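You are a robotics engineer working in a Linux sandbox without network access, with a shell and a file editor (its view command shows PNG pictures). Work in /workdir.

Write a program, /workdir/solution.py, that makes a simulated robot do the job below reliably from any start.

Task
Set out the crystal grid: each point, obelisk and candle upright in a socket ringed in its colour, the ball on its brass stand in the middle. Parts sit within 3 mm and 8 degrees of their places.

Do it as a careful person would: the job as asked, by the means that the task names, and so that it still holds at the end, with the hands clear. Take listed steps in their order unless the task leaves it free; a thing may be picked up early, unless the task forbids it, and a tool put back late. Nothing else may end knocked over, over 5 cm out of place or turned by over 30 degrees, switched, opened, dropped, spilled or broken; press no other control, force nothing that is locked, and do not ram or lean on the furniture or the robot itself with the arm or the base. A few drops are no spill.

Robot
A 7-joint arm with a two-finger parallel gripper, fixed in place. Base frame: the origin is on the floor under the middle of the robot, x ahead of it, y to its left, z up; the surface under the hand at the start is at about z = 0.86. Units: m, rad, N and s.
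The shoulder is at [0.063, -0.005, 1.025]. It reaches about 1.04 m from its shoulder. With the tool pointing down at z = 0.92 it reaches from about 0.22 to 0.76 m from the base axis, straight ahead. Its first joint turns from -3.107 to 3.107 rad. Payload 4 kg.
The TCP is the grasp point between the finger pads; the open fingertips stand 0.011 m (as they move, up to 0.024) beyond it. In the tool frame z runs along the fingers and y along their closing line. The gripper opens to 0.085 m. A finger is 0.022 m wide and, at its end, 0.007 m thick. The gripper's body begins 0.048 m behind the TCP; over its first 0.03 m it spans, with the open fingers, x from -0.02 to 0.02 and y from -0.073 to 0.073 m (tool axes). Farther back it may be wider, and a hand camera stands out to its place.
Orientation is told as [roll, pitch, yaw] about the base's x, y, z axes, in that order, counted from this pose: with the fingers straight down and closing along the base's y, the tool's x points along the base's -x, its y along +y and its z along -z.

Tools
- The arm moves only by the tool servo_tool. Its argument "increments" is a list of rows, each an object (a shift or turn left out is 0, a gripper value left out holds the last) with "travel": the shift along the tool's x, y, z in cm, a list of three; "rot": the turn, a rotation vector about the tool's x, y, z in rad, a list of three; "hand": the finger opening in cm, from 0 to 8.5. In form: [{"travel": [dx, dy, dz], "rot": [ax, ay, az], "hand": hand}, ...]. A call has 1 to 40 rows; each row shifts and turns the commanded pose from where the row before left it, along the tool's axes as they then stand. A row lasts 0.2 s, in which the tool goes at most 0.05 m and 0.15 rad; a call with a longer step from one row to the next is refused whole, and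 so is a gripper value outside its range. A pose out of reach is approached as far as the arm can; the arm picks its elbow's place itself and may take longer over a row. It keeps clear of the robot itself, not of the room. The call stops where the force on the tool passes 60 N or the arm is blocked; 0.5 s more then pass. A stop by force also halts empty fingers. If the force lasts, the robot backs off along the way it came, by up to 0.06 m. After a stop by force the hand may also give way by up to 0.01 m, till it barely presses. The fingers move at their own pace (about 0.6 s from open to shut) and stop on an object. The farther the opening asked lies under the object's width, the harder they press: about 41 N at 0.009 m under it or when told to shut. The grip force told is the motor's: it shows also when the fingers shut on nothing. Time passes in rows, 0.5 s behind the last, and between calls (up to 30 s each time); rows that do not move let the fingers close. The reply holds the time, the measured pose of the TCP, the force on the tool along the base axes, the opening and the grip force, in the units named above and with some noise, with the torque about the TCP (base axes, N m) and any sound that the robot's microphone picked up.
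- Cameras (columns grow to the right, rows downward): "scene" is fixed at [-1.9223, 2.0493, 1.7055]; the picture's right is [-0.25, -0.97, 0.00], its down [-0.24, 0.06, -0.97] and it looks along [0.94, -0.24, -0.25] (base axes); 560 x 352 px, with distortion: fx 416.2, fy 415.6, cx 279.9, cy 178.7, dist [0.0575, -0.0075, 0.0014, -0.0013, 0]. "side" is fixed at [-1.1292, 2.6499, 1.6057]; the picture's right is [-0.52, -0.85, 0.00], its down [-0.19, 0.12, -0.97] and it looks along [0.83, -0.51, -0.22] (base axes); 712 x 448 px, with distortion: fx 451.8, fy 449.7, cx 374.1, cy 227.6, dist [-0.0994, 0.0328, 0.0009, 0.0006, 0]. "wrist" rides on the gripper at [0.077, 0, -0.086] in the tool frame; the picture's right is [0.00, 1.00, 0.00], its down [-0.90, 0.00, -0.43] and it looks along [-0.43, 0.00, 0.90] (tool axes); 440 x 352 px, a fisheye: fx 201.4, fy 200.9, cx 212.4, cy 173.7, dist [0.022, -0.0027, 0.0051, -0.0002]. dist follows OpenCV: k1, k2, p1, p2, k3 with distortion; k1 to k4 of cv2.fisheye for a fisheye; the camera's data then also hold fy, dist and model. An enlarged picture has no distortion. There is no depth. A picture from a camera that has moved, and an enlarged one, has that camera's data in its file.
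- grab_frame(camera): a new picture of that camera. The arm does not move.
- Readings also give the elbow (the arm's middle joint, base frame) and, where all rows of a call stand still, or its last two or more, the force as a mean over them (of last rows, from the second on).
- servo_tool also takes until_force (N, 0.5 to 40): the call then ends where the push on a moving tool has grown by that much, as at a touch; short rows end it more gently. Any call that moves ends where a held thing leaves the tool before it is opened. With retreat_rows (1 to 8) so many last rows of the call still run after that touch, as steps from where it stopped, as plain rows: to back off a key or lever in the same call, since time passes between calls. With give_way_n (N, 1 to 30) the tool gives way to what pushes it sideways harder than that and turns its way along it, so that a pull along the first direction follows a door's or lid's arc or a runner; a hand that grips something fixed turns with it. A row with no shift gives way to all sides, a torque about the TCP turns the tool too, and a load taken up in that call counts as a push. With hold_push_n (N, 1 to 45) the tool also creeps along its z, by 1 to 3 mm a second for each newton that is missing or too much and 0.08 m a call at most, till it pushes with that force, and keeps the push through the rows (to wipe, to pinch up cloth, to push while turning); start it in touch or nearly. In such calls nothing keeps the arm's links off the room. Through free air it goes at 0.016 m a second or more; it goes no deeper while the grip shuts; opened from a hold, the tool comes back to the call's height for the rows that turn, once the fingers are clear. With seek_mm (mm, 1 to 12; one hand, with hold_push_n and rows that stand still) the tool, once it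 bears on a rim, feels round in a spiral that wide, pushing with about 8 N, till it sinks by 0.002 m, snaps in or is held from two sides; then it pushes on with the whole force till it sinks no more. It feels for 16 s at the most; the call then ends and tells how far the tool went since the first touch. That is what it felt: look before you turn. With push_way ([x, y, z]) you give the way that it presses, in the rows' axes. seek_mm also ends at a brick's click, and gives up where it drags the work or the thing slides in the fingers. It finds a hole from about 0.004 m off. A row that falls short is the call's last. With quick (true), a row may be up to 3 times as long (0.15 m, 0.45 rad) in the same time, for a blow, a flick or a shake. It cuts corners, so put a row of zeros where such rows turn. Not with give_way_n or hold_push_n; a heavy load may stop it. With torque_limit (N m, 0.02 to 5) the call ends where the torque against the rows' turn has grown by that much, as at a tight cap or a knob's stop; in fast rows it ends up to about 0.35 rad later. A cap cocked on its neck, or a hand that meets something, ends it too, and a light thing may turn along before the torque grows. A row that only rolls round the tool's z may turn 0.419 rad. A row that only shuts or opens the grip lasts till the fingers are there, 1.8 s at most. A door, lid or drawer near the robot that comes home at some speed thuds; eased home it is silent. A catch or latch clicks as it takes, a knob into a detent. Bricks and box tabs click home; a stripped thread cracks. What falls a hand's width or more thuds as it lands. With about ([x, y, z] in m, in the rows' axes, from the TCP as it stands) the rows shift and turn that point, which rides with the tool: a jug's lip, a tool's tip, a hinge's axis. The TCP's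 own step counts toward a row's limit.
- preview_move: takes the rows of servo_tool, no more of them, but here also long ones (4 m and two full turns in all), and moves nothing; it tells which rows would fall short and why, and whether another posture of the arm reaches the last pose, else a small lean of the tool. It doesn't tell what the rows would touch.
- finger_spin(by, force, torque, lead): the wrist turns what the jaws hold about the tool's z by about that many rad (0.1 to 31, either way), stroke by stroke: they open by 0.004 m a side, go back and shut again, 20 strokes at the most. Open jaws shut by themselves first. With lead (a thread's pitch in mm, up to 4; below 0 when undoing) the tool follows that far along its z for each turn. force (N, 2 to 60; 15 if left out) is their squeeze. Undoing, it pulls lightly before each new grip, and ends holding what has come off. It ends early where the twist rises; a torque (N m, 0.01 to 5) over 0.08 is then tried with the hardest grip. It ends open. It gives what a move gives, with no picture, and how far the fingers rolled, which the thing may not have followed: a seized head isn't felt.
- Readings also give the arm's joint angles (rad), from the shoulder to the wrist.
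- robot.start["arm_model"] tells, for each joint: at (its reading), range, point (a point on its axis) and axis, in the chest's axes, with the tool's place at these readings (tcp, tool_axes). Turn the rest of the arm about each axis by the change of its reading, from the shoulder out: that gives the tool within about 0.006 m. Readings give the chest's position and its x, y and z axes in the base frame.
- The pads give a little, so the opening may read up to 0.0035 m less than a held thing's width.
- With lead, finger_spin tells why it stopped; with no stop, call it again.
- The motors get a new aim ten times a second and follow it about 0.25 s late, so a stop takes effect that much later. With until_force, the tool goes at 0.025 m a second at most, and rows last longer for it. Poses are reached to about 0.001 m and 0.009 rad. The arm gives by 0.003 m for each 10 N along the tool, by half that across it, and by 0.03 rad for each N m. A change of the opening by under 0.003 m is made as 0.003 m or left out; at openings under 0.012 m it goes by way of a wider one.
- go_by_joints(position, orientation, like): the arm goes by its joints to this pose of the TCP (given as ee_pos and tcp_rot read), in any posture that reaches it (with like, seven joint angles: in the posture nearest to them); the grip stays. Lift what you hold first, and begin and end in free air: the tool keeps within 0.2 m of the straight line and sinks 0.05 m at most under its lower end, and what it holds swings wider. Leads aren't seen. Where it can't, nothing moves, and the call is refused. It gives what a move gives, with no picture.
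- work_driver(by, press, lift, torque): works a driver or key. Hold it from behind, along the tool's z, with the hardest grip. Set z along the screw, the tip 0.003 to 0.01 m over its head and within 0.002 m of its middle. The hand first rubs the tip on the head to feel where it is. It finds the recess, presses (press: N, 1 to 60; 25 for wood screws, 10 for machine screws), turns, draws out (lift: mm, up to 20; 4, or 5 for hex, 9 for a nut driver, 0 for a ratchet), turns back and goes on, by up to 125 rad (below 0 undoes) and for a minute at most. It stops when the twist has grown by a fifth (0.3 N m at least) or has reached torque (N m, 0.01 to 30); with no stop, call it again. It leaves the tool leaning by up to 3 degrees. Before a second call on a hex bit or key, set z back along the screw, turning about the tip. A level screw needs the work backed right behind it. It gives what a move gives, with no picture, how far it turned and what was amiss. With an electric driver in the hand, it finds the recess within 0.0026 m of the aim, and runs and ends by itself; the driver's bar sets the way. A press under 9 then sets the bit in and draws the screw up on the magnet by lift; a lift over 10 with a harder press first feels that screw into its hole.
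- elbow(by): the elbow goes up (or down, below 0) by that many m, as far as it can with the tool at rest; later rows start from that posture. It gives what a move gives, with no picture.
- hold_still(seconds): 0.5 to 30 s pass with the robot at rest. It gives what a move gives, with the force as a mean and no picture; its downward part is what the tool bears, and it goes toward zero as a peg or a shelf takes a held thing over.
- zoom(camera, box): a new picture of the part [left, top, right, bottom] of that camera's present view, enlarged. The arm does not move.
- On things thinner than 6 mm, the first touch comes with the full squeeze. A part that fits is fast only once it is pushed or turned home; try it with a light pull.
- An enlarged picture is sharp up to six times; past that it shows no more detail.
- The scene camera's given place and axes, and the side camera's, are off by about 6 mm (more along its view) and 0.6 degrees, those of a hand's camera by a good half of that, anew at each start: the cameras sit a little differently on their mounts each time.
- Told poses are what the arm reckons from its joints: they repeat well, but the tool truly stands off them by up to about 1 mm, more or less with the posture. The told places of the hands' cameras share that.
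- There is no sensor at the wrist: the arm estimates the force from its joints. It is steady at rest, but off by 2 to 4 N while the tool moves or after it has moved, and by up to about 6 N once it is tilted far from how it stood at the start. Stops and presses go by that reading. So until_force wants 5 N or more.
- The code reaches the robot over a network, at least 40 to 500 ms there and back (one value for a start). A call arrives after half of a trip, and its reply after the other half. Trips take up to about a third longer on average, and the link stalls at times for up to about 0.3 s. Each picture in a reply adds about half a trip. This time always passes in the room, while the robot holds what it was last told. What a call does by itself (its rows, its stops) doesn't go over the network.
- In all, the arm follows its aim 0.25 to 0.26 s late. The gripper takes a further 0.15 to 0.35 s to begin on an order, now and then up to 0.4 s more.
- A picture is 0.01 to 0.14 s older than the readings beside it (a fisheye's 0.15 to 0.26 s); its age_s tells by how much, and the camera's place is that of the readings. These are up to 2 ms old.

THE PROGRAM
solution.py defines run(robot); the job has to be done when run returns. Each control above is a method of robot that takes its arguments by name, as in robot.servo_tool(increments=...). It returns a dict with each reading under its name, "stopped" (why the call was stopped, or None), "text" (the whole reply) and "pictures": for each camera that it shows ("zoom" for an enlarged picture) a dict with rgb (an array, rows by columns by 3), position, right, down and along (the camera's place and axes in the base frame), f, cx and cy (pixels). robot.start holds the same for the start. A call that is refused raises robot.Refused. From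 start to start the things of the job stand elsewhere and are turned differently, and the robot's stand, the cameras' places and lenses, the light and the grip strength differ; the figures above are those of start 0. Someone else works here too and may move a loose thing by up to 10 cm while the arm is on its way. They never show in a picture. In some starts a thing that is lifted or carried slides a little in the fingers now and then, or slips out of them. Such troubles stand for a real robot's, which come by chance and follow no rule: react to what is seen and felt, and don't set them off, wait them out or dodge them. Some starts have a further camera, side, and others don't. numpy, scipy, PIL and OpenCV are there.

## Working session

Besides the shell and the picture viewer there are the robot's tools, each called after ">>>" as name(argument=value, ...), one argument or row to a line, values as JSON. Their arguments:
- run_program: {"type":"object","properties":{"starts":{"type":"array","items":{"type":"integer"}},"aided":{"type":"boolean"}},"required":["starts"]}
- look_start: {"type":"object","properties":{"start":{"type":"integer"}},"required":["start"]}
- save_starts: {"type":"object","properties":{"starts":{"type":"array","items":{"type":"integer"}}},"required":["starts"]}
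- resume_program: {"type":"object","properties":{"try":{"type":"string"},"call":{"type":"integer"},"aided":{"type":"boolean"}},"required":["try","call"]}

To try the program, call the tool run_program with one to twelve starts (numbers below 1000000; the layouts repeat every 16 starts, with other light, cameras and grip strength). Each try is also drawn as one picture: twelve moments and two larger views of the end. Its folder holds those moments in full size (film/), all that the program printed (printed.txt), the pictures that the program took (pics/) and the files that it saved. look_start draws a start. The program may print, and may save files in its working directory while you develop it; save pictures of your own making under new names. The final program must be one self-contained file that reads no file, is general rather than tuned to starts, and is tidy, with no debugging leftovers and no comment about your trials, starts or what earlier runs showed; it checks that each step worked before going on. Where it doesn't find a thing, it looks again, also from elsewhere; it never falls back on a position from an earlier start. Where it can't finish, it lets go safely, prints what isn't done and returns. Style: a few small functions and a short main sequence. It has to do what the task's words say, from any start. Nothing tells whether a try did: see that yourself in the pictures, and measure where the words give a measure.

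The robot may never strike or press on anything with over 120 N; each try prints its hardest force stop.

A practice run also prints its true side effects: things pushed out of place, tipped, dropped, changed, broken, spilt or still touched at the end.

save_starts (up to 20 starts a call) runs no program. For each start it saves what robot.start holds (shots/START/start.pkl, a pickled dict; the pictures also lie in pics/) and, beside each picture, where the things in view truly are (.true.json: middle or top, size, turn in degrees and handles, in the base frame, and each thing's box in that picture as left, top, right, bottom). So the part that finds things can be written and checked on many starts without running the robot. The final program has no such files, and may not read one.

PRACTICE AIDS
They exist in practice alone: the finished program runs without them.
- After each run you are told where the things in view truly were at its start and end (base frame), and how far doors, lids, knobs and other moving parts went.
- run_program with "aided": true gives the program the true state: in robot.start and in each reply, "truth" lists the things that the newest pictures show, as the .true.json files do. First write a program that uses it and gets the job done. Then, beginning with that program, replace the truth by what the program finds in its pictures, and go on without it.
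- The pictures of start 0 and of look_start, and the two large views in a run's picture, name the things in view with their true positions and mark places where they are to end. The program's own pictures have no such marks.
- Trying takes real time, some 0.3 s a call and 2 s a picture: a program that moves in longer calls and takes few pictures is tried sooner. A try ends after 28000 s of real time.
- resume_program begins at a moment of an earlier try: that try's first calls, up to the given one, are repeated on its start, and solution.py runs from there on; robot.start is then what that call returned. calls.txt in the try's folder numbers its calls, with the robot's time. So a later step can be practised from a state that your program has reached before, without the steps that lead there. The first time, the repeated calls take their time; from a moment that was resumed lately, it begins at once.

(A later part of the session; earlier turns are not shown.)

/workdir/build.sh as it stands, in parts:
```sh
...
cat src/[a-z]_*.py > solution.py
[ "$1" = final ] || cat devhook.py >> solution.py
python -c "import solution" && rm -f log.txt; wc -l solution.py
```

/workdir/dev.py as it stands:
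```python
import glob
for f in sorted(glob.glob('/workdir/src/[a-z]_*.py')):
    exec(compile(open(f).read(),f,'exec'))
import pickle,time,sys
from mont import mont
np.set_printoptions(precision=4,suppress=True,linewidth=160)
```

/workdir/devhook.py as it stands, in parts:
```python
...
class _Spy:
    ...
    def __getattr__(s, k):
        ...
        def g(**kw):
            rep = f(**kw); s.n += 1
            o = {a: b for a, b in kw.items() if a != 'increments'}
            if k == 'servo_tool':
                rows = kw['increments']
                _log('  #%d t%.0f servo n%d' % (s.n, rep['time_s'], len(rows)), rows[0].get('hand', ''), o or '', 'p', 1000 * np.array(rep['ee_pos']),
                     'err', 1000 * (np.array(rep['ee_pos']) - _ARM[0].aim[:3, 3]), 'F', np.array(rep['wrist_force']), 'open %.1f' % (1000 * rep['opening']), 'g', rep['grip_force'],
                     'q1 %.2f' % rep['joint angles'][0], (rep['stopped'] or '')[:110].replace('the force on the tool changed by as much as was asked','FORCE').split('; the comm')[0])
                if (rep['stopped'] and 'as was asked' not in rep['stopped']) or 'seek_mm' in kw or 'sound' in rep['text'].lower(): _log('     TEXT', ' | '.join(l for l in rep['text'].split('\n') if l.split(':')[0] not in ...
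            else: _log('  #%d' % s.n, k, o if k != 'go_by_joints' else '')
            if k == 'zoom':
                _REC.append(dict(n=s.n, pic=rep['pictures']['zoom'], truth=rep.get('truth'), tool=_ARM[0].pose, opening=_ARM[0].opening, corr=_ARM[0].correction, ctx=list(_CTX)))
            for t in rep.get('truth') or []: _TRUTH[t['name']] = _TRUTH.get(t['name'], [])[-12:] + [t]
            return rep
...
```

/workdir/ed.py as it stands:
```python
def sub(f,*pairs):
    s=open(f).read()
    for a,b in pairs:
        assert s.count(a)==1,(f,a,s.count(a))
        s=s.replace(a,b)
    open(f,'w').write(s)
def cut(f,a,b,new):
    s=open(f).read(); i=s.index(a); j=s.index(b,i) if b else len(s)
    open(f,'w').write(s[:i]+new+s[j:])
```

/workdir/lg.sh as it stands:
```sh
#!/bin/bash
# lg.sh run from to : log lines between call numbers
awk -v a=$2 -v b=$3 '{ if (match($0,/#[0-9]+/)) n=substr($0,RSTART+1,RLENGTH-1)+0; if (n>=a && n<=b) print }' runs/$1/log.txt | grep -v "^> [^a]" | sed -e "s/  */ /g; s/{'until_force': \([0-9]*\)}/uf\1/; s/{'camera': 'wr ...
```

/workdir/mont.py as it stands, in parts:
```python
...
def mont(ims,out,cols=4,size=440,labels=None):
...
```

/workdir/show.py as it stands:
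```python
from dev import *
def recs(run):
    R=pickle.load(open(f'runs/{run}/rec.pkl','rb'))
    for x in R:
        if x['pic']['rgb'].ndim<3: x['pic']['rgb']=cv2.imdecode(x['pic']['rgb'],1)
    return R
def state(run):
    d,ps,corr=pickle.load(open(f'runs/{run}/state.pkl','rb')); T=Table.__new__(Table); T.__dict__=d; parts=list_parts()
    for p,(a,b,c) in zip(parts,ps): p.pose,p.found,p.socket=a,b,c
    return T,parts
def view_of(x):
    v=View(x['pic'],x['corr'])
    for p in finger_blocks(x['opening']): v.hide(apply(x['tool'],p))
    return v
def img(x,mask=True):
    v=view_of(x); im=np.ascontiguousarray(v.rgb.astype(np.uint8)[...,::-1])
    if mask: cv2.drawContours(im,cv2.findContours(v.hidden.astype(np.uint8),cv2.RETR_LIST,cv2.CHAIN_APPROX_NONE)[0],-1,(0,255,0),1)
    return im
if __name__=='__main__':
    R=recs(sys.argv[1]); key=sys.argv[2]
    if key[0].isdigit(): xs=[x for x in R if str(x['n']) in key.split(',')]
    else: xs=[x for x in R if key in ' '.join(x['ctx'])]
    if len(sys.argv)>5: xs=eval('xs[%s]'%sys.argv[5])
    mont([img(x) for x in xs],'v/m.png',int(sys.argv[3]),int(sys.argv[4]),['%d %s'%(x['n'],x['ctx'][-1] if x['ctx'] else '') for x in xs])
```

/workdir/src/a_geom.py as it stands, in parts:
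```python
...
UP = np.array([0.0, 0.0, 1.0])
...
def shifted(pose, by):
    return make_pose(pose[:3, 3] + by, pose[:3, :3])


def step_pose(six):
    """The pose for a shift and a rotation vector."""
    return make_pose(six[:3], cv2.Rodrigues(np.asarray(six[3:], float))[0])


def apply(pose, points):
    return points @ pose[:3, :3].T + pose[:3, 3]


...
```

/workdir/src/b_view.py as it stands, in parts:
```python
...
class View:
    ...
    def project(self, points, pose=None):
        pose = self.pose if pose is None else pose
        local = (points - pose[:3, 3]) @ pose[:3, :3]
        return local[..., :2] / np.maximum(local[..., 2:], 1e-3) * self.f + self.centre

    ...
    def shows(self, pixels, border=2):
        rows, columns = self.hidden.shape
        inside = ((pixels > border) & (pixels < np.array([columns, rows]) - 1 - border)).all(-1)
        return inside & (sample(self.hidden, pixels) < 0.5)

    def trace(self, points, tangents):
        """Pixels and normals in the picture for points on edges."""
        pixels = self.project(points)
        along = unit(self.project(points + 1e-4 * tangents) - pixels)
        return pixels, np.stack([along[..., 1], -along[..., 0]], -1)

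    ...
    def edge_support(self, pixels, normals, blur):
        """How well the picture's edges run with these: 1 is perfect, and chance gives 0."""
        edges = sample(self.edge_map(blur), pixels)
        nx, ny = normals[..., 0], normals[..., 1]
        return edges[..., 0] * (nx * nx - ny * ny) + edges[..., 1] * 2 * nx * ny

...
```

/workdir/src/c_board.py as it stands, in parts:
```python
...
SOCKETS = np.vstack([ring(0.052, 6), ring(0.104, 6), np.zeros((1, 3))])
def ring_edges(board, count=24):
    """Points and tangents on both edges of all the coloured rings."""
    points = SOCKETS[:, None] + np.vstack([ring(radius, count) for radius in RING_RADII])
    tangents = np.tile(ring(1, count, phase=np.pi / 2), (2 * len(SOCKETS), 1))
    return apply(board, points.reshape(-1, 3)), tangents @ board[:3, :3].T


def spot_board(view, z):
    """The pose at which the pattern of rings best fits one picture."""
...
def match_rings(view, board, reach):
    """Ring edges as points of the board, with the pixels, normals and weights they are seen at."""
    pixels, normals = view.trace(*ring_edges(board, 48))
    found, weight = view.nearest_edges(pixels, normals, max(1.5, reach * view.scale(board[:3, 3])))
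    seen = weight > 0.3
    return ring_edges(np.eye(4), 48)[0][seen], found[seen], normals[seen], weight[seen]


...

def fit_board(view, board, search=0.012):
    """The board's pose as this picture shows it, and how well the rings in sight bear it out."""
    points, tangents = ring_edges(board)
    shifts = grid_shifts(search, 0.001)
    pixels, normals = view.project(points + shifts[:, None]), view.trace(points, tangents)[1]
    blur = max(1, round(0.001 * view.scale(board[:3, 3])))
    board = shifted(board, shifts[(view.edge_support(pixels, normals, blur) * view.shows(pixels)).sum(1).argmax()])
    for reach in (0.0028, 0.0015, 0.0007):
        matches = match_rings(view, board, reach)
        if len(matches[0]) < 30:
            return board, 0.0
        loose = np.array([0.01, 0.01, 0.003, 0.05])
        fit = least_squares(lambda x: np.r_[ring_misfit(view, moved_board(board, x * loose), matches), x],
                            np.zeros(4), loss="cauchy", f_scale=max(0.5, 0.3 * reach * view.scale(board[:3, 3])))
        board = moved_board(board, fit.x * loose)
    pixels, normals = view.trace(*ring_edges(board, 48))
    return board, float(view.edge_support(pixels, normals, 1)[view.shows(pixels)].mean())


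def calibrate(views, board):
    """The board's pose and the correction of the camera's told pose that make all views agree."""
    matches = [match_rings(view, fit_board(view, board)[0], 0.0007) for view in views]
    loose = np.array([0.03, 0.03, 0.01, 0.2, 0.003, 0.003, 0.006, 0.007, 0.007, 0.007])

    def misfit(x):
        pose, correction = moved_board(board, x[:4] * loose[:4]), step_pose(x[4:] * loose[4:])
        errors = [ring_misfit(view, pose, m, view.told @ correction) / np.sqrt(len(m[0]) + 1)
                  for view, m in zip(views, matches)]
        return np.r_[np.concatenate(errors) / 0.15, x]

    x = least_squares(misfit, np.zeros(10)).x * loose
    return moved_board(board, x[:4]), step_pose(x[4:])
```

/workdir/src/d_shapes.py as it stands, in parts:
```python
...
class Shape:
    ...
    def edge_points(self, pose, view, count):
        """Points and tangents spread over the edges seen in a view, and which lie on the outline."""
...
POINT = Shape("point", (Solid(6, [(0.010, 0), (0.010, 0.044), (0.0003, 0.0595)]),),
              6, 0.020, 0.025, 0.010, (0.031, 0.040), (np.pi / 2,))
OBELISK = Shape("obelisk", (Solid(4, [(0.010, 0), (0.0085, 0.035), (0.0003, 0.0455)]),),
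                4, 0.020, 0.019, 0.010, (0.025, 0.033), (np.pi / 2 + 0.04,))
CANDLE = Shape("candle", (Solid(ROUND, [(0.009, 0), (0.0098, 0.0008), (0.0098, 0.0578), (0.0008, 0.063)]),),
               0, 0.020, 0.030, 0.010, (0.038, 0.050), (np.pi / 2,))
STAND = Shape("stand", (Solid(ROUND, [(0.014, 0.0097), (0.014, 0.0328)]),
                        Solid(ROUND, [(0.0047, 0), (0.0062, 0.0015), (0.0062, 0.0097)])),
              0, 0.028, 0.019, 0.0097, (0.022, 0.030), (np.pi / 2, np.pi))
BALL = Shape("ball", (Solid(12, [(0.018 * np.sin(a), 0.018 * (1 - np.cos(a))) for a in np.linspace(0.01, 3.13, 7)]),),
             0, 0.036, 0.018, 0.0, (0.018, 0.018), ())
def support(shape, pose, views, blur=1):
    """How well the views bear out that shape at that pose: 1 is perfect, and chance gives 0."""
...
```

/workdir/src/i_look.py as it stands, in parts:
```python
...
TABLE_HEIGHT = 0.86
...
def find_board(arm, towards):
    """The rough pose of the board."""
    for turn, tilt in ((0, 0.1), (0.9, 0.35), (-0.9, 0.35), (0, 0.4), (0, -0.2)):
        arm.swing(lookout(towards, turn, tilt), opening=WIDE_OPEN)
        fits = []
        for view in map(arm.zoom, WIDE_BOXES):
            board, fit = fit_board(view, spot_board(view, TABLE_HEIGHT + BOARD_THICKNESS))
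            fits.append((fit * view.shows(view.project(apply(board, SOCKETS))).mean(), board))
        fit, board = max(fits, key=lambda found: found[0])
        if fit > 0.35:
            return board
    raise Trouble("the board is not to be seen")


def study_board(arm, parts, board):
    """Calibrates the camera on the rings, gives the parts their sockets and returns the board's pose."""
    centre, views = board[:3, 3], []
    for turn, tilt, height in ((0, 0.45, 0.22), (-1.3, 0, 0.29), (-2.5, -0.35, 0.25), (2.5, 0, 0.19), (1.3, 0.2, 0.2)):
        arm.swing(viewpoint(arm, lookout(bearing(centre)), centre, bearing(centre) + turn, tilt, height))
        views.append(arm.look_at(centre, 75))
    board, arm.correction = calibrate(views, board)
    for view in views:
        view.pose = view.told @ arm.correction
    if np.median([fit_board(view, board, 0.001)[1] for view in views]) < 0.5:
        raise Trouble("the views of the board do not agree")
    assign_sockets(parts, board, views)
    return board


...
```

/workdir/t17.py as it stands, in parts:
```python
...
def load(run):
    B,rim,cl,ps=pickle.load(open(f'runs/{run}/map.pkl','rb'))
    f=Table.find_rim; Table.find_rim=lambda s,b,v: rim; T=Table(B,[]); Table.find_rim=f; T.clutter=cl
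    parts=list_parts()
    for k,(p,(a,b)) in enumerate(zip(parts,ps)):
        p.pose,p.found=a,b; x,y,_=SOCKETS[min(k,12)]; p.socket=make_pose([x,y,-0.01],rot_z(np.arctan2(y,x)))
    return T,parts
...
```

>>> run_program(
  starts=[11,12,13,14,15],
  aided=true,
)

```text
start 11: the program ran to its end; ended at 569 s after 313 calls; force stops 0; side effects: none; picture: runs/015_start11/film.png
truly, at the start (base frame, m): amethyst point middle [0.642, 0.406, 0.89], turned 0.0 degrees; rose quartz point middle [0.666, -0.214, 0.89], turned -136.0 degrees; citrine point middle [0.604, 0.36, 0.89], turned -80.0 degrees; aventurine point middle [0.682, -0.287, 0.89], turned 90.0 degrees; sodalite point middle [0.492, 0.33, 0.89], turned 122.0 degrees; jasper point middle [0.588, -0.34, 0.89], turned -169.0 degrees; agate obelisk middle [0.526, -0.336, 0.883], turned 129.0 degrees; spell candle middle [0.566, 0.308, 0.891], turned 38.0 degrees; agate obelisk middle [0.706, 0.304, 0.883], turned 19.0 degrees; spell candle middle [0.567, -0.111, 0.891], turned 24.0 degrees; agate obelisk middle [0.491, 0.387, 0.883], turned 12.0 degrees; spell candle middle [0.737, -0.106, 0.891], turned 178.0 degrees; ball stand middle [0.504, -0.12, 0.876], turned -103.0 degrees; crystal ball middle [0.542, -0.24, 0.878], turned -140.0 degrees; grid board middle [0.62, 0.078, 0.87], turned -85.0 degrees
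truly, at the end (base frame, m): amethyst point middle [0.672, 0.082, 0.9], turned 5.0 degrees; rose quartz point middle [0.642, 0.125, 0.9], turned -115.0 degrees; citrine point middle [0.591, 0.121, 0.9], turned -116.0 degrees; aventurine point middle [0.569, 0.073, 0.9], turned 125.0 degrees; sodalite point middle [0.598, 0.031, 0.9], turned 5.0 degrees; jasper point middle [0.65, 0.036, 0.9], turned 124.0 degrees; agate obelisk middle [0.665, 0.172, 0.893], turned -116.0 degrees; spell candle middle [0.723, 0.086, 0.901], turned 13.0 degrees; agate obelisk middle [0.517, 0.069, 0.893], turned 5.0 degrees; spell candle middle [0.56, 0.164, 0.901], turned 3.0 degrees; agate obelisk middle [0.679, -0.008, 0.893], turned -55.0 degrees; spell candle middle [0.576, -0.016, 0.901], turned -117.0 degrees; ball stand middle [0.62, 0.078, 0.887], turned -51.0 degrees; crystal ball middle [0.62, 0.078, 0.918], turned -106.0 degrees; grid board middle [0.62, 0.078, 0.87], turned -85.0 degrees; stand block middle [0.675, -0.103, 0.867], turned -85.0 degrees
truly, parts that move: cauldron handle turns from 0 (shut) to 207 (open) degrees: -0 at the start, -0 to -0 on the way, -0 at the end
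The crystal grid is set out.

start 12: the program ran to its end; ended at 4785 s after 2797 calls; force stops 0; side effects: none; picture: runs/015_start12/film.png
truly, at the start (base frame, m): amethyst point middle [0.658, -0.207, 0.89], turned 142.0 degrees; rose quartz point middle [0.227, -0.648, 0.89], turned -105.0 degrees; citrine point middle [0.59, -0.412, 0.89], turned -73.0 degrees; aventurine point middle [0.217, -0.487, 0.89], turned 59.0 degrees; sodalite point middle [0.527, -0.15, 0.89], turned -20.0 degrees; jasper point middle [0.175, -0.621, 0.89], turned 124.0 degrees; agate obelisk middle [0.213, -0.433, 0.883], turned 149.0 degrees; spell candle middle [0.618, -0.097, 0.891], turned -86.0 degrees; agate obelisk middle [0.481, -0.229, 0.883], turned -9.0 degrees; spell candle middle [0.197, -0.573, 0.891], turned -132.0 degrees; agate obelisk middle [0.446, -0.133, 0.883], turned -156.0 degrees; spell candle middle [0.01, -0.565, 0.891], turned -45.0 degrees; ball stand middle [0.264, -0.6, 0.876], turned 175.0 degrees; crystal ball middle [0.077, -0.531, 0.878], turned 4.0 degrees; cork ring middle [0.164, -0.519, 0.864], turned -133.0 degrees; grid board middle [0.368, -0.36, 0.87], turned -133.0 degrees
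truly, at the end (base frame, m): amethyst point middle [0.658, -0.207, 0.89], turned 142.0 degrees; rose quartz point middle [0.227, -0.648, 0.89], turned -105.0 degrees; citrine point middle [0.574, -0.419, 0.89], turned -93.0 degrees; aventurine point middle [0.217, -0.487, 0.89], turned 59.0 degrees; sodalite point middle [0.536, -0.182, 0.89], turned 45.0 degrees; jasper point middle [0.175, -0.621, 0.89], turned 124.0 degrees; agate obelisk middle [0.213, -0.433, 0.883], turned 149.0 degrees; spell candle middle [0.579, -0.365, 0.87], turned 126.0 degrees; agate obelisk middle [0.495, -0.231, 0.883], turned -12.0 degrees; spell candle middle [0.197, -0.573, 0.891], turned -132.0 degrees; agate obelisk middle [0.322, -0.283, 0.889], turned 139.0 degrees; spell candle middle [0.487, -0.421, 0.897], turned 112.0 degrees; ball stand middle [0.39, -0.363, 0.887], turned -164.0 degrees; crystal ball middle [0.39, -0.363, 0.918], turned 48.0 degrees; grid board middle [0.39, -0.363, 0.87], turned -128.0 degrees; black salt jar lid middle [0.389, -0.616, 0.942], turned -145.0 degrees
truly, parts that move: cauldron handle turns from 0 (shut) to 207 (open) degrees: -0 at the start, -0 to -0 on the way, -0 at the end
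ite point: it is not to be seen
jasper point: it is not to be seen
obelisk: it is not to be seen
obelisk: it is not to be seen
obelisk: it is not to be seen
candle: it sits askew in the fingers
candle: it sits askew in the fingers
candle: it sits askew in the fingers
candle: it sits askew in the fingers
candle: it is not to be seen
candle: it is not to be seen
stand: it sits askew in the fingers
amethyst point: it is not where it was
amethyst point: it is not to be seen
rose quartz point: it is not to be seen
citrine point: it sits askew in the fingers
citrine point: it sits askew in the fingers
citrine point: it sits askew in the fingers
citrine point: it sits askew in the fingers
citrine point: it sits askew in the fingers
citrine point: it sits askew in the fingers
citrine point: it sits askew in the fingers
aventurine point: it is not to be seen
sodalite point: it sits askew in the fingers
sodalite point: it sits askew in the fingers
sodalite point: it sits askew in the fingers
sodalite point: it sits askew in the fingers
sodalite point: it sits askew in the fingers
jasper point: it is not to be seen
obelisk: it is not to be seen
obelisk: it is not to be seen
obelisk: it is not to be seen
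candle: it sits askew in the fingers
candle: it sits askew in the fingers
candle: it is not to be seen
candle: it is not where it was
candle: it is not to be seen
candle: it is not to be seen
amethyst point: it is not to be seen
rose quartz point: it is not to be seen
citrine point: it sits askew in the fingers
citrine point: it is not to be seen
aventurine point: it is not to be seen
sodalite point: it sits askew in the fingers
sodalite point: it sits askew in the fingers
sodalite point: it sits askew in the fingers
sodalite point: it is not to be seen
jasper point: it is not to be seen
obelisk: it sits askew in the fingers
obelisk: it is not to be seen
obelisk: it sits askew in the fingers
obelisk: stopped in row 14: the held thing left the tool; the commanded pose is now the measured one
obelisk: it is not to be seen
obelisk: it is not to be seen
candle: it sits askew in the fingers
candle: it sits askew in the fingers
candle: it sits askew in the fingers
candle: it sits askew in the fingers
candle: the arm fell short
candle: it is not where it was
candle: it is not to be seen
candle: it is not to be seen
Not in place: amethyst point, rose quartz point, citrine point, aventurine point, sodalite point, jasper point, obelisk, obelisk, obelisk, candle, candle, candle

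start 13: the program ran to its end; ended at 625 s after 318 calls; force stops 0; side effects: none; picture: runs/015_start13/film.png
truly, at the start (base frame, m): amethyst point middle [0.547, 0.207, 0.89], turned 145.0 degrees; rose quartz point middle [0.564, -0.344, 0.89], turned 10.0 degrees; citrine point middle [0.483, 0.375, 0.89], turned 141.0 degrees; aventurine point middle [0.436, -0.383, 0.89], turned 34.0 degrees; sodalite point middle [0.493, 0.18, 0.89], turned 66.0 degrees; jasper point middle [0.755, -0.051, 0.89], turned 139.0 degrees; agate obelisk middle [0.466, -0.243, 0.883], turned 177.0 degrees; spell candle middle [0.712, 0.235, 0.891], turned 146.0 degrees; agate obelisk middle [0.567, 0.304, 0.883], turned 101.0 degrees; spell candle middle [0.465, -0.296, 0.891], turned 2.0 degrees; agate obelisk middle [0.537, 0.259, 0.883], turned -115.0 degrees; spell candle middle [0.525, -0.202, 0.891], turned 67.0 degrees; ball stand middle [0.474, -0.202, 0.876], turned -12.0 degrees; crystal ball middle [0.583, -0.26, 0.878], turned -160.0 degrees; cork ring middle [0.528, -0.263, 0.864], turned -93.0 degrees; stand block middle [0.612, -0.197, 0.867], turned -93.0 degrees
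truly, at the end (base frame, m): amethyst point middle [0.634, -0.013, 0.9], turned 117.0 degrees; rose quartz point middle [0.609, 0.033, 0.9], turned -3.0 degrees; citrine point middle [0.558, 0.036, 0.9], turned 117.0 degrees; aventurine point middle [0.529, -0.008, 0.9], turned 57.0 degrees; sodalite point middle [0.553, -0.053, 0.9], turned -3.0 degrees; jasper point middle [0.606, -0.056, 0.9], turned 177.0 degrees; agate obelisk middle [0.478, -0.005, 0.893], turned -93.0 degrees; spell candle middle [0.685, -0.015, 0.901], turned 128.0 degrees; agate obelisk middle [0.638, 0.077, 0.893], turned 57.0 degrees; spell candle middle [0.524, -0.098, 0.901], turned 73.0 degrees; agate obelisk middle [0.629, -0.103, 0.893], turned 117.0 degrees; spell candle middle [0.535, 0.083, 0.901], turned 20.0 degrees; crystal ball middle [0.581, -0.01, 0.918], turned -13.0 degrees; grid board middle [0.581, -0.01, 0.87], turned -93.0 degrees; stand block middle [0.612, -0.197, 0.867], turned -93.0 degrees; black salt jar lid middle [0.762, -0.19, 0.942], turned -104.0 degrees
truly, parts that move: cauldron handle turns from 0 (shut) to 207 (open) degrees: -0 at the start, -0 to -0 on the way, -0 at the end
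The crystal grid is set out.

start 14: the program ran to its end; ended at 603 s after 311 calls; force stops 0; side effects: none; picture: runs/015_start14/film.png
truly, at the start (base frame, m): amethyst point middle [0.51, 0.514, 0.89], turned 5.0 degrees; rose quartz point middle [0.546, 0.037, 0.89], turned -173.0 degrees; citrine point middle [0.466, 0.546, 0.89], turned -43.0 degrees; aventurine point middle [0.595, -0.011, 0.89], turned -21.0 degrees; sodalite point middle [0.454, 0.478, 0.89], turned 34.0 degrees; jasper point middle [0.589, -0.126, 0.89], turned 5.0 degrees; agate obelisk middle [0.483, -0.167, 0.883], turned -166.0 degrees; spell candle middle [0.453, 0.431, 0.891], turned -50.0 degrees; agate obelisk middle [0.409, 0.4, 0.883], turned 17.0 degrees; spell candle middle [0.763, 0.172, 0.891], turned 166.0 degrees; agate obelisk middle [0.623, 0.571, 0.883], turned -65.0 degrees; spell candle middle [0.456, 0.028, 0.891], turned -34.0 degrees; ball stand middle [0.552, -0.07, 0.876], turned -6.0 degrees; crystal ball middle [0.641, -0.121, 0.878], turned 10.0 degrees; cork ring middle [0.542, -0.016, 0.864], turned -82.0 degrees; stand block middle [0.612, 0.064, 0.867], turned -82.0 degrees
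truly, at the end (base frame, m): amethyst point middle [0.6, 0.25, 0.9], turned -52.0 degrees; rose quartz point middle [0.568, 0.29, 0.9], turned 128.0 degrees; citrine point middle [0.516, 0.284, 0.9], turned -52.0 degrees; aventurine point middle [0.497, 0.236, 0.9], turned 8.0 degrees; sodalite point middle [0.528, 0.195, 0.9], turned -52.0 degrees; jasper point middle [0.58, 0.201, 0.9], turned 8.0 degrees; agate obelisk middle [0.612, 0.16, 0.893], turned 38.0 degrees; spell candle middle [0.651, 0.256, 0.901], turned -87.0 degrees; agate obelisk middle [0.445, 0.229, 0.893], turned 8.0 degrees; spell candle middle [0.484, 0.325, 0.901], turned -111.0 degrees; agate obelisk middle [0.588, 0.339, 0.893], turned -22.0 degrees; spell candle middle [0.508, 0.147, 0.901], turned 17.0 degrees; crystal ball middle [0.548, 0.243, 0.918], turned 93.0 degrees; grid board middle [0.548, 0.242, 0.87], turned -82.0 degrees; stand block middle [0.612, 0.064, 0.867], turned -82.0 degrees; cork ring middle [0.542, -0.016, 0.864], turned -82.0 degrees
truly, parts that move: cauldron handle turns from 0 (shut) to 207 (open) degrees: -0 at the start, -0 to -0 on the way, -0 at the end
The crystal grid is set out.

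start 15: the program ran to its end; ended at 626 s after 316 calls; force stops 0; side effects: none; picture: runs/015_start15/film.png
truly, at the start (base frame, m): amethyst point middle [0.538, 0.219, 0.89], turned 180.0 degrees; rose quartz point middle [0.731, -0.206, 0.89], turned -158.0 degrees; citrine point middle [0.668, 0.285, 0.89], turned 96.0 degrees; aventurine point middle [0.546, -0.131, 0.89], turned 29.0 degrees; sodalite point middle [0.676, 0.36, 0.89], turned -71.0 degrees; jasper point middle [0.674, -0.238, 0.89], turned 49.0 degrees; agate obelisk middle [0.503, -0.19, 0.883], turned -110.0 degrees; spell candle middle [0.575, 0.386, 0.891], turned 159.0 degrees; agate obelisk middle [0.713, 0.259, 0.883], turned 172.0 degrees; spell candle middle [0.598, -0.36, 0.891], turned -7.0 degrees; agate obelisk middle [0.673, 0.216, 0.883], turned -44.0 degrees; spell candle middle [0.52, -0.241, 0.891], turned -128.0 degrees; ball stand middle [0.569, -0.266, 0.876], turned 72.0 degrees; crystal ball middle [0.654, -0.318, 0.878], turned -117.0 degrees
truly, at the end (base frame, m): amethyst point middle [0.703, 0.046, 0.9], turned 178.0 degrees; rose quartz point middle [0.679, 0.091, 0.9], turned 178.0 degrees; citrine point middle [0.627, 0.094, 0.9], turned 117.0 degrees; aventurine point middle [0.6, 0.049, 0.9], turned 57.0 degrees; sodalite point middle [0.623, 0.003, 0.9], turned -2.0 degrees; jasper point middle [0.675, 0.001, 0.9], turned 117.0 degrees; agate obelisk middle [0.548, 0.052, 0.893], turned -92.0 degrees; spell candle middle [0.756, 0.043, 0.901], turned 127.0 degrees; agate obelisk middle [0.7, -0.044, 0.893], turned 118.0 degrees; spell candle middle [0.603, 0.139, 0.901], turned -129.0 degrees; agate obelisk middle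 [0.707, 0.135, 0.893], turned -32.0 degrees; spell candle middle [0.596, -0.04, 0.901], turned -56.0 degrees; ball stand middle [0.651, 0.047, 0.887], turned 174.0 degrees; crystal ball middle [0.651, 0.047, 0.918], turned -59.0 degrees; grid board middle [0.651, 0.047, 0.87], turned -92.0 degrees; stand block middle [0.683, -0.139, 0.867], turned -92.0 degrees
truly, parts that move: cauldron handle turns from 0 (shut) to 207 (open) degrees: -0 at the start, -0 to -0 on the way, -0 at the end
The crystal grid is set out.
```

```bash
cd /workdir && python sm.py 015_start11 015_start13 015_start14 015_start15; ./lg.sh 015_start12 0 100 230 | grep -v "zoom\|servo" | head -50
```

```text
015_start11 {'sight': 0.54, 'close': 0.76, 'board': 0.7, 'hold': 0.63, 'seat1': 0.71, 'seat3': 0.44}
     #73 
015_start13 {'sight': 0.65, 'close': 0.8, 'board': 0.84, 'hold': 0.68, 'seat1': 0.77, 'seat3': 0.5}
     #73 
     #134 point dfoot [-0.59 0.27 2.71] drot [ 0.1 1.88 -0.01] fit 0.72 0.76 true [0.78 1.03 2.55] tilt 0 SLID
     #139 aven seek [-0.0011, -0.0018, -0.0092]
015_start14 {'sight': 0.57, 'close': 0.83, 'board': 0.61, 'hold': 0.72, 'seat1': 0.71, 'seat3': 0.47}
     #71 
015_start15 {'sight': 0.63, 'close': 0.79, 'board': 0.84, 'hold': 0.7, 'seat1': 0.75, 'seat3': 0.45}
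     #69 
     #79 point dfoot [-1.94 0.29 3.34] drot [-0.01 2.46 0.02] fit 0.67 0.75 true [2.56 1.05 2.47] tilt 0 SLID
     #84 amet seek [-0.0021, -0.0006, -0.0099]
 #1 go_by_joints 
< find_board 0.5s [ 358.16 -363.88 874.42] r[ 0. 0. 16.77]
< study_board 0.7s [ 366.93 -364.37 874.19] r[ 0. 0. 14.12] corr [5.75 1.94 5.75] r[ 1.02 -3.44 1.6 ]
 sight 0.5 amethyst point MISSING 0.19; rose quartz point MISSING 0.21; citrine point MISSING 0.22; aventurine point MISSING 0.06; sodalite point MISSING 0.17; jasper point MISSING -0.02; obelisk MISSING 0.33; obelisk MISSING 0.33
 sight 0.36 amethyst point MISSING 0.31; rose quartz point MISSING 0.21; citrine point MISSING 0.22; aventurine point MISSING 0.27; sodalite point MISSING 0.23; jasper point MISSING 0.15; obelisk MISSING 0.33; obelisk MISSING 0.33
< find_parts 59.4s 
< survey 67.0s 27094
> advance:amethyst point
```

```bash
cd /workdir && ./lg.sh 015_start12 0 20 230; ls -la runs/015_start12 | head; cat > t20.py <<'EOF'
from show import *
R=pickle.load(open('runs/015_start12/rec.pkl','rb'))[:12]
for x in R: x['pic']['rgb']=cv2.imdecode(x['pic']['rgb'],1)
pickle.dump(R,open('v/r12.pkl','wb'))
mont([img(x) for x in R[:9]],'v/m.png',3,500,['%d %s'%(x['n'],x['ctx'][-1]) for x in R[:9]])
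EOF
python t20.py
```

```text
 #1 go_by_joints 
 #2 t7 servo n1 p [ 190.3 -430.5 1149.9] err [-0.37 0.11 -0.1 ] F [3. 0.5 2.6] open 85.3 g 0.0 q1 -1.22 
 #3 t8 servo n3 8.5 p [ 190.3 -430.5 1149.9] err [-0.06 0.2 -0.1 ] F [3.1 0.6 2.6] open 85.3 g 0.0 q1 -1.22 
 #4 zoom box [20, 10, 230, 205]}
 #5 zoom box [107, 0, 317, 205]}
 #6 zoom box [195, 10, 405, 205]}
< find_board 0.5s [ 358.16 -363.88 874.42] r[ 0. 0. 16.77]
 #7 t12 servo n11 p [ 305. -298.5 983.4] err [-0.57 -0.25 -0.31] F [ 0.6 -1.1 2.9] open 85.3 g 0.1 q1 -0.98 
 #8 zoom box [137, 53, 287, 203]}
 #9 t16 servo n17 p [ 378.1 -337.3 1077.8] err [-0.12 0.11 -0.72] F [ 0.5 -0.1 1.4] open 85.3 g 0.1 q1 -0.82 
 #10 zoom box [138, 40, 288, 190]}
 #11 t19 servo n15 p [ 323.9 -357. 1070.3] err [-0.29 -0.34 0.27] F [2.3 1.8 0.8] open 85.3 g 0.0 q1 -0.93 
 #12 zoom box [138, 39, 288, 189]}
 #13 t28 servo n40 p [ 351.3 -401.7 997.3] err [-0.2 -0.2 0.12] F [ 0.9 -0.1 -0.1] open 85.3 g 0.1 q1 -1.28 
 #14 t32 servo n18 p [ 359.3 -411.8 978.9] err [0.13 0.29 0.38] F [2.8 0.1 0.7] open 85.3 g 0.1 q1 -1.32 
 #15 zoom box [138, 39, 288, 189]}
 #16 t36 servo n15 p [ 295.2 -390. 975.4] err [0.02 0.42 0.4 ] F [ 1.4 -0.6 1. ] open 85.3 g 0.0 q1 -1.50 
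 #17 zoom box [138, 40, 288, 190]}
< study_board 0.7s [ 366.93 -364.37 874.19] r[ 0. 0. 14.12] corr [5.75 1.94 5.75] r[ 1.02 -3.44 1.6 ]
 #18 t40 servo n16 8.5 p [ 349.7 -344.1 1150.5] err [-0.22 0.06 0.5 ] F [0.7 1.5 0.4] open 85.3 g 0.0 q1 -1.03 
 #19 zoom box [20, 10, 230, 205]}
 #20 zoom box [107, 0, 317, 205]}
total 312836
drwxr-xr-x  4 agent agent      4096 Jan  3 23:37 .
drwxr-xr-x 40 agent agent      4096 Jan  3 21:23 ..
-rw-r--r--  1 agent agent     60996 Jan  1  1970 calls.txt
drwxr-xr-x  2 agent agent      4096 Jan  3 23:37 film
-rw-r--r--  1 agent agent   2022927 Jan  1  1970 film.png
-rw-r--r--  1 agent agent    339838 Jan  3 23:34 log.txt
drwxr-xr-x  2 agent agent     73728 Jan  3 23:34 pics
-rw-r--r--  1 agent agent      2668 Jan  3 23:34 printed.txt
-rw-r--r--  1 agent agent 313950002 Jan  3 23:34 rec.pkl
```

View /workdir/v/m.png

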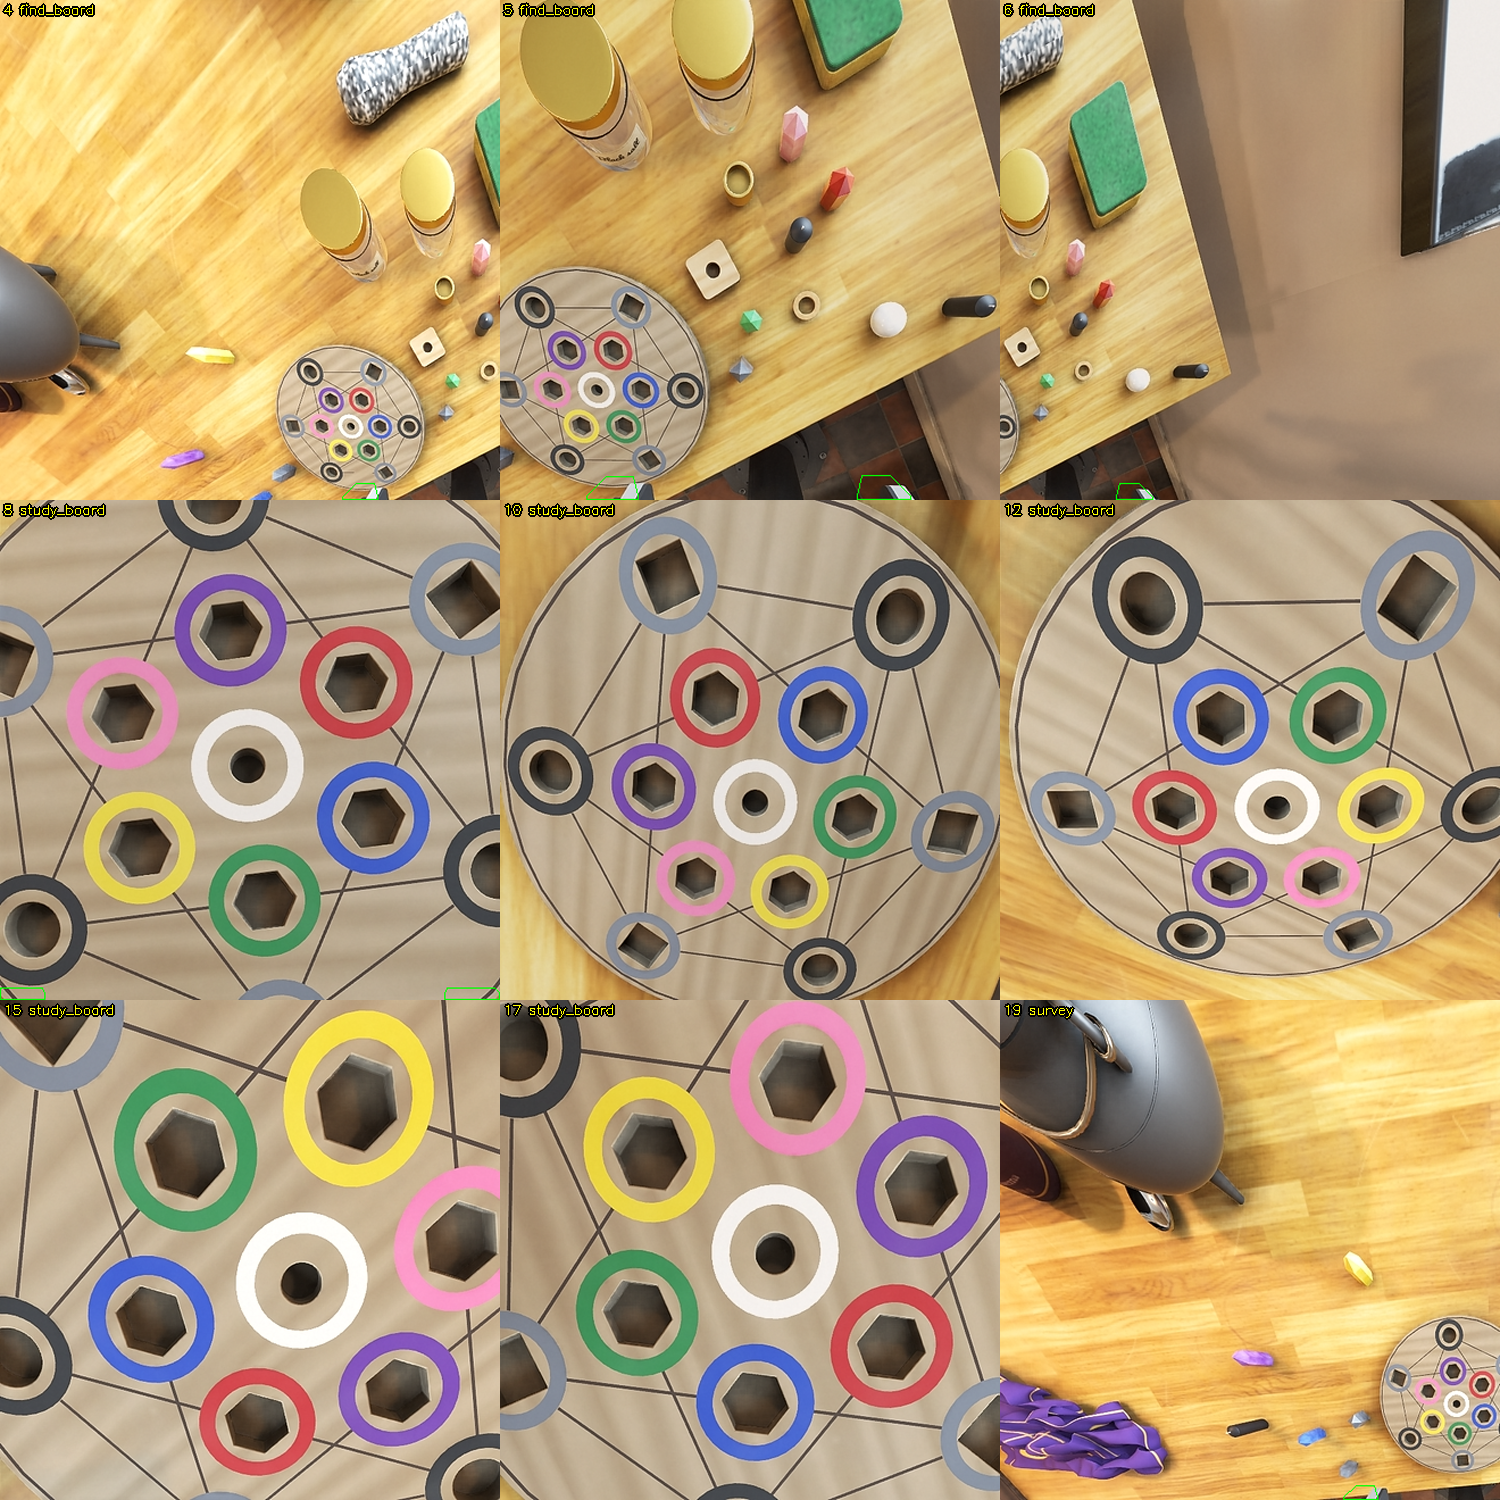

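```bash
cd /workdir && rm -rf runs/015_start12/pics && cat > t20.py <<'EOF'
from show import *
R=pickle.load(open('v/r12.pkl','rb'))
V=[view_of(x) for x in R]
for v in V[:3]:
    b0=spot_board(v,.88); b,f=fit_board(v,b0); print(b0[:3,3],np.degrees(np.arctan2(b0[1,0],b0[0,0])),b[:3,3],np.degrees(np.arctan2(b[1,0],b[0,0])),f,v.shows(v.project(apply(b,SOCKETS))).mean())
board=fit_board(V[0],spot_board(V[0],.88))[0]
for v in V[3:8]:
    b,f=fit_board(v,board); print(b[:3,3],np.degrees(np.arctan2(b[1,0],b[0,0])),f)
    b,f=fit_board(v,spot_board(v,.88)); print('   ',b[:3,3],np.degrees(np.arctan2(b[1,0],b[0,0])),f)
EOF
python t20.py; grep -h "< find_board\|< study_board" runs/01[45]*/log.txt | sed 's/  */ /g'
```

```text
[ 0.3549 -0.3659  0.88  ] 16.0 [ 0.3578 -0.3638  0.8747] 16.78420162336119 0.7947219520680966 1.0
[ 0.3549 -0.3659  0.88  ] 16.0 [ 0.3582 -0.3639  0.8744] 16.77499218915567 0.8652497523659779 1.0
[-0.1311 -0.8859  0.88  ] 16.0 [-0.137  -0.8759  0.8823] 17.12131268081295 0.13573713081396557 0.8461538461538461
[ 0.3602 -0.366   0.8794] 16.57791468120003 0.9088416249556888
    [ 0.3602 -0.366   0.8794] 16.577856201418832 0.9088464601782235
[ 0.3599 -0.3549  0.8789] 16.815299917460603 0.8851461583186697
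    [ 0.3599 -0.3549  0.8789] 16.815502534707164 0.8851494637622586
[ 0.3662 -0.3559  0.8789] 16.92019079355218 0.4138592574608762
    [ 0.3709 -0.3519  0.8787] 16.997979773308785 0.8810359831699132
[ 0.3698 -0.364   0.8774] 16.941679272899638 0.3205650237386896
    [ 0.3753 -0.3608  0.8793] 16.787053007951695 0.9466251215538904
[ 0.3705 -0.3681  0.879 ] 16.739070934681465 0.9367100640150756
    [ 0.3705 -0.3681  0.879 ] 16.739051017162357 0.9367074203079844
< find_board 0.5s [659.83 86.26 879.45] r[0. 0. 2.95]
< study_board 0.7s [654.95 87.66 880.32] r[0. 0. 3.07] corr [0.06 5.44 1.68] r[ 0.11 -0.09 -0.12]
< find_board 0.5s [580.68 159.72 884.65] r[0. 0. 5.79]
< study_board 0.7s [576.19 160.71 879.76] r[0. 0. 5.58] corr [-4.07 -1.06 5.26] r[0.05 0.04 0.24]
< find_board 0.5s [620.28 201.73 880.85] r[0. 0. 0.55]
< study_board 0.7s [617.65 205.72 880.14] r[0. 0. 0.68] corr [-4.14 1.22 1.47] r[ 0.19 -0.08 -0.13]
< find_board 0.5s [589.38 104.36 873.49] r[ 0. 0. 56.69]
< study_board 0.7s [592.24 109.06 880.81] r[ 0. 0. 56.53] corr [-1.44 0.87 -7.53] r[ 0.47 -0.09 0.01]
< find_board 0.5s [585.63 37.55 877.57] r[0. 0. 0.74]
< study_board 0.7s [583.67 41.34 880.46] r[0. 0. 0.61] corr [-1.14 3.63 -1.3 ] r[-0. -0.24 -0. ]
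< find_board 0.5s [590.22 65.34 880.95] r[ 0. 0. 56.63]
< study_board 0.7s [592.47 63.76 880.45] r[ 0. 0. 56.77] corr [ 2.01 -2.09 0.4 ] r[ 0.57 -0.11 -0.17]
< find_board 0.4s [619.7 79.11 876.72] r[0. 0. 4.22]
< study_board 0.6s [619.72 77.88 880.07] r[0. 0. 4.51] corr [ 0.49 2.61 -0.9 ] r[-0.21 0.13 -0.12]
< find_board 0.5s [ 358.16 -363.88 874.42] r[ 0. 0. 16.77]
< study_board 0.7s [ 366.93 -364.37 874.19] r[ 0. 0. 14.12] corr [5.75 1.94 5.75] r[ 1.02 -3.44 1.6 ]
< find_board 0.4s [580.41 -13.1 879.07] r[ 0. 0. 57.04]
< study_board 0.6s [582.16 -10.55 879.49] r[ 0. 0. 57.1] corr [-2.01 -1.3 -1.46] r[-0.28 0.07 -0.05]
< find_board 0.5s [547.26 238.56 875.79] r[0. 0. 7.54]
< study_board 0.7s [548.83 240.56 880.66] r[0. 0. 7.82] corr [-3.04 1.17 -5.86] r[ 0.17 0.39 -0.18]
< find_board 0.4s [653.82 46.39 880.28] r[ 0. 0. 57.39]
< study_board 0.6s [651.08 47.2 880.5 ] r[ 0. 0. 57.61] corr [-2.21 2.22 0.1 ] r[-0.16 0.03 -0.11]
```

```bash
cd /workdir && cat > e1.py <<'EOF'
from ed import *
sub('src/c_board.py',
("""    pixels, normals = view.trace(*ring_edges(board, 48))
    return board, float(view.edge_support(pixels, normals, 1)[view.shows(pixels)].mean())
""","""    return board, ring_support(view, board)


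def fit_board_widely(view, board):
    \"\"\"The best fit of the board in a picture whose camera is not yet calibrated.\"\"\"
    fits = [fit_board(view, shifted(board, rise * UP), 0.036) for rise in np.linspace(-0.015, 0.015, 5)]
    return max(fits, key=lambda fit: fit[1])
"""),
("def fit_board(view",'''def ring_support(view, board, blur=1):
    """How well the rings in sight bear out that pose of the board: 1 is perfect, and chance gives 0."""
    pixels, normals = view.trace(*ring_edges(board, 48))
    shown = view.shows(pixels)
    return view.edge_support(pixels, normals, blur)[shown].sum() / max(shown.sum(), 30)


def fit_board(view'''),
("The board's pose as this picture shows it, and how well the rings in sight bear it out.","The board's pose as this picture shows it, and its support."),
("fit_board(view, board)[0], 0.0007)","fit_board_widely(view, board)[0], 0.0007)"))
EOF
python e1.py; cat > t21.py <<'EOF'
from show import *
import glob,os
for run in sys.argv[1:]:
    if run=='12': R=pickle.load(open('v/r12.pkl','rb'))
    else:
        R=pickle.load(open(f'runs/{run}/rec.pkl','rb'))[:8]
        for x in R: x['pic']['rgb']=cv2.imdecode(x['pic']['rgb'],1)
    for trial in range(3):
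        rng=np.random.default_rng(trial); extra=step_pose(rng.normal(size=6)*[.004,.004,.006,.008,.008,.008]*(trial>0))
        V=[view_of(x) for x in R[:8]]; t=time.time()
        for v in V: v.told=v.pose=v.told@extra
        fits=[]
        for view in V[:3]:
            board,fit=fit_board_widely(view,spot_board(view,.88)); fits.append((fit*view.shows(view.project(apply(board,SOCKETS))).mean(),board))
        fit,board=max(fits,key=lambda f:f[0]); board[2,3]=.88
        fs=[round(fit_board_widely(v,board)[1],2) for v in V[3:]]
        b,c=calibrate(V[3:],board)
        for v in V: v.pose=v.told@c
        print(run,trial,np.round([f[0] for f in fits],2),np.array(fs),(1000*b[:3,3]).round(1),(1000*(extra@c)[:3,3]).round(1),np.round([ring_support(v,b,2) for v in V[3:]],2),np.round([1000*np.linalg.norm((fit_board(v,b)[0]-b)[:3,3]) for v in V[3:]],1),'%.0fs'%(time.time()-t))
EOF
python t21.py 12 014_start7 015_start14 014_start4
```

```text
12 0 [0.79 0.87 0.12] [0.91 0.89 0.88 0.95 0.94] [ 367.3 -360.6  880.6] [-5.6 -0.3 -1.7] [0.82 0.78 0.78 0.88 0.86] [0.6 0.3 0.9 0.1 0.3] 14s
12 1 [0.79 0.86 0.12] [0.9  0.87 0.86 0.93 0.92] [ 367.3 -360.6  880.7] [-5.8 -0.4 -1.8] [0.82 0.78 0.78 0.88 0.86] [0.5 0.3 0.9 0.1 0.3] 14s
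12 2 [0.79 0.85 0.12] [0.87 0.84 0.81 0.88 0.88] [ 367.3 -360.6  880.9] [-6.1 -0.6 -2. ] [0.82 0.78 0.78 0.88 0.85] [0.5 0.2 0.7 0.1 0.3] 13s
014_start7 0 [0.08 0.67 0.81] [0.9  0.88 0.88 0.94 0.94] [592.2 109.1 880.8] [-1.4  0.9 -7.5] [0.81 0.77 0.78 0.87 0.86] [0.2 0.1 0.2 0.1 0.1] 13s
014_start7 1 [0.1  0.66 0.81] [0.87 0.87 0.85 0.93 0.93] [592.2 109.1 881. ] [-1.7  0.7 -7.8] [0.81 0.77 0.78 0.87 0.86] [0.2 0.1 0.3 0.1 0.1] 14s
014_start7 2 [0.1  0.65 0.8 ] [0.81 0.84 0.79 0.91 0.9 ] [592.1 109.1 881.4] [-2.2  0.4 -8.2] [0.8  0.77 0.78 0.87 0.86] [0.4 0.2 0.4 0.2 0.2] 13s
015_start14 0 [0.83 0.82 0.14] [0.91 0.89 0.89 0.94 0.94] [548.8 240.6 880.7] [-3.   1.2 -5.9] [0.81 0.78 0.78 0.86 0.86] [0.4 0.2 0.4 0.5 0.2] 13s
015_start14 1 [0.83 0.82 0.15] [0.9  0.88 0.88 0.94 0.94] [548.8 240.5 880.8] [-3.3  1.1 -6.1] [0.81 0.78 0.78 0.86 0.86] [0.4 0.2 0.4 0.5 0.2] 13s
015_start14 2 [0.83 0.81 0.15] [0.86 0.86 0.83 0.93 0.92] [548.7 240.5 881.1] [-3.7  0.8 -6.4] [0.81 0.78 0.78 0.86 0.86] [0.3 0.2 0.4 0.5 0.2] 14s
014_start4 0 [0.06 0.12 0.81] [0.91 0.89 0.89 0.95 0.94] [576.2 160.7 879.8] [-4.1 -1.1  5.3] [0.81 0.77 0.78 0.87 0.86] [0.2 0.1 0.1 0.2 0.1] 14s
014_start4 1 [0.06 0.11 0.8 ] [0.89 0.88 0.87 0.94 0.93] [576.2 160.7 879.9] [-4.2 -1.2  5.1] [0.81 0.77 0.78 0.87 0.86] [0.2 0.2 0.1 0.2 0.1] 14s
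014_start4 2 [0.06 0.12 0.8 ] [0.84 0.86 0.83 0.93 0.9 ] [576.1 160.7 880.3] [-4.7 -1.5  4.7] [0.81 0.77 0.77 0.87 0.86] [0.2 0.2 0.2 0.2 0.1] 14s
```

```bash
cd /workdir && cat > e1.py <<'EOF'
from ed import *
sub('src/i_look.py',
("fit_board(view, spot_board(view, TABLE_HEIGHT","fit_board_widely(view, spot_board(view, TABLE_HEIGHT"),
("np.median([fit_board(view, board, 0.001)[1] for view in views]) < 0.5","min(ring_support(view, board, 2) for view in views) < 0.55"))
sub('devhook.py',("            rep = f(**kw); s.n += 1\n","            if s.n > 750: raise RuntimeError('too many calls')\n            rep = f(**kw); s.n += 1\n"))
EOF
python e1.py; rm runs/015_start12/rec.pkl; cat > t22.py <<'EOF'
from show import *
import dev
SH={s.name:s for s in (POINT,OBELISK,CANDLE,STAND,BALL)}
ims=[];lab=[]
for run,n in (('015_start13',134),('015_start15',79)):
    x=[x for x in recs(run) if x['n']==n][0]; sh=SH[x['shape']]; v=view_of(x)
    for h in (x['hold0'],x['hold1']):
        im=img(x,False); p,t,o=sh.edge_points(x['tool']@h,v,160); px=v.project(p)
        im=cv2.resize(im,None,fx=2,fy=2,interpolation=cv2.INTER_CUBIC)
        for q in px: cv2.circle(im,tuple((2*q+.5).round().astype(int)),1,(0,0,255),-1)
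        c=(2*px.mean(0)).astype(int); ims.append(im[max(0,c[1]-420):c[1]+420,c[0]-420:c[0]+420]); lab.append(run)
mont(ims,'v/m.png',2,750,lab)
EOF
python t22.py
```

```text
(no output)
```

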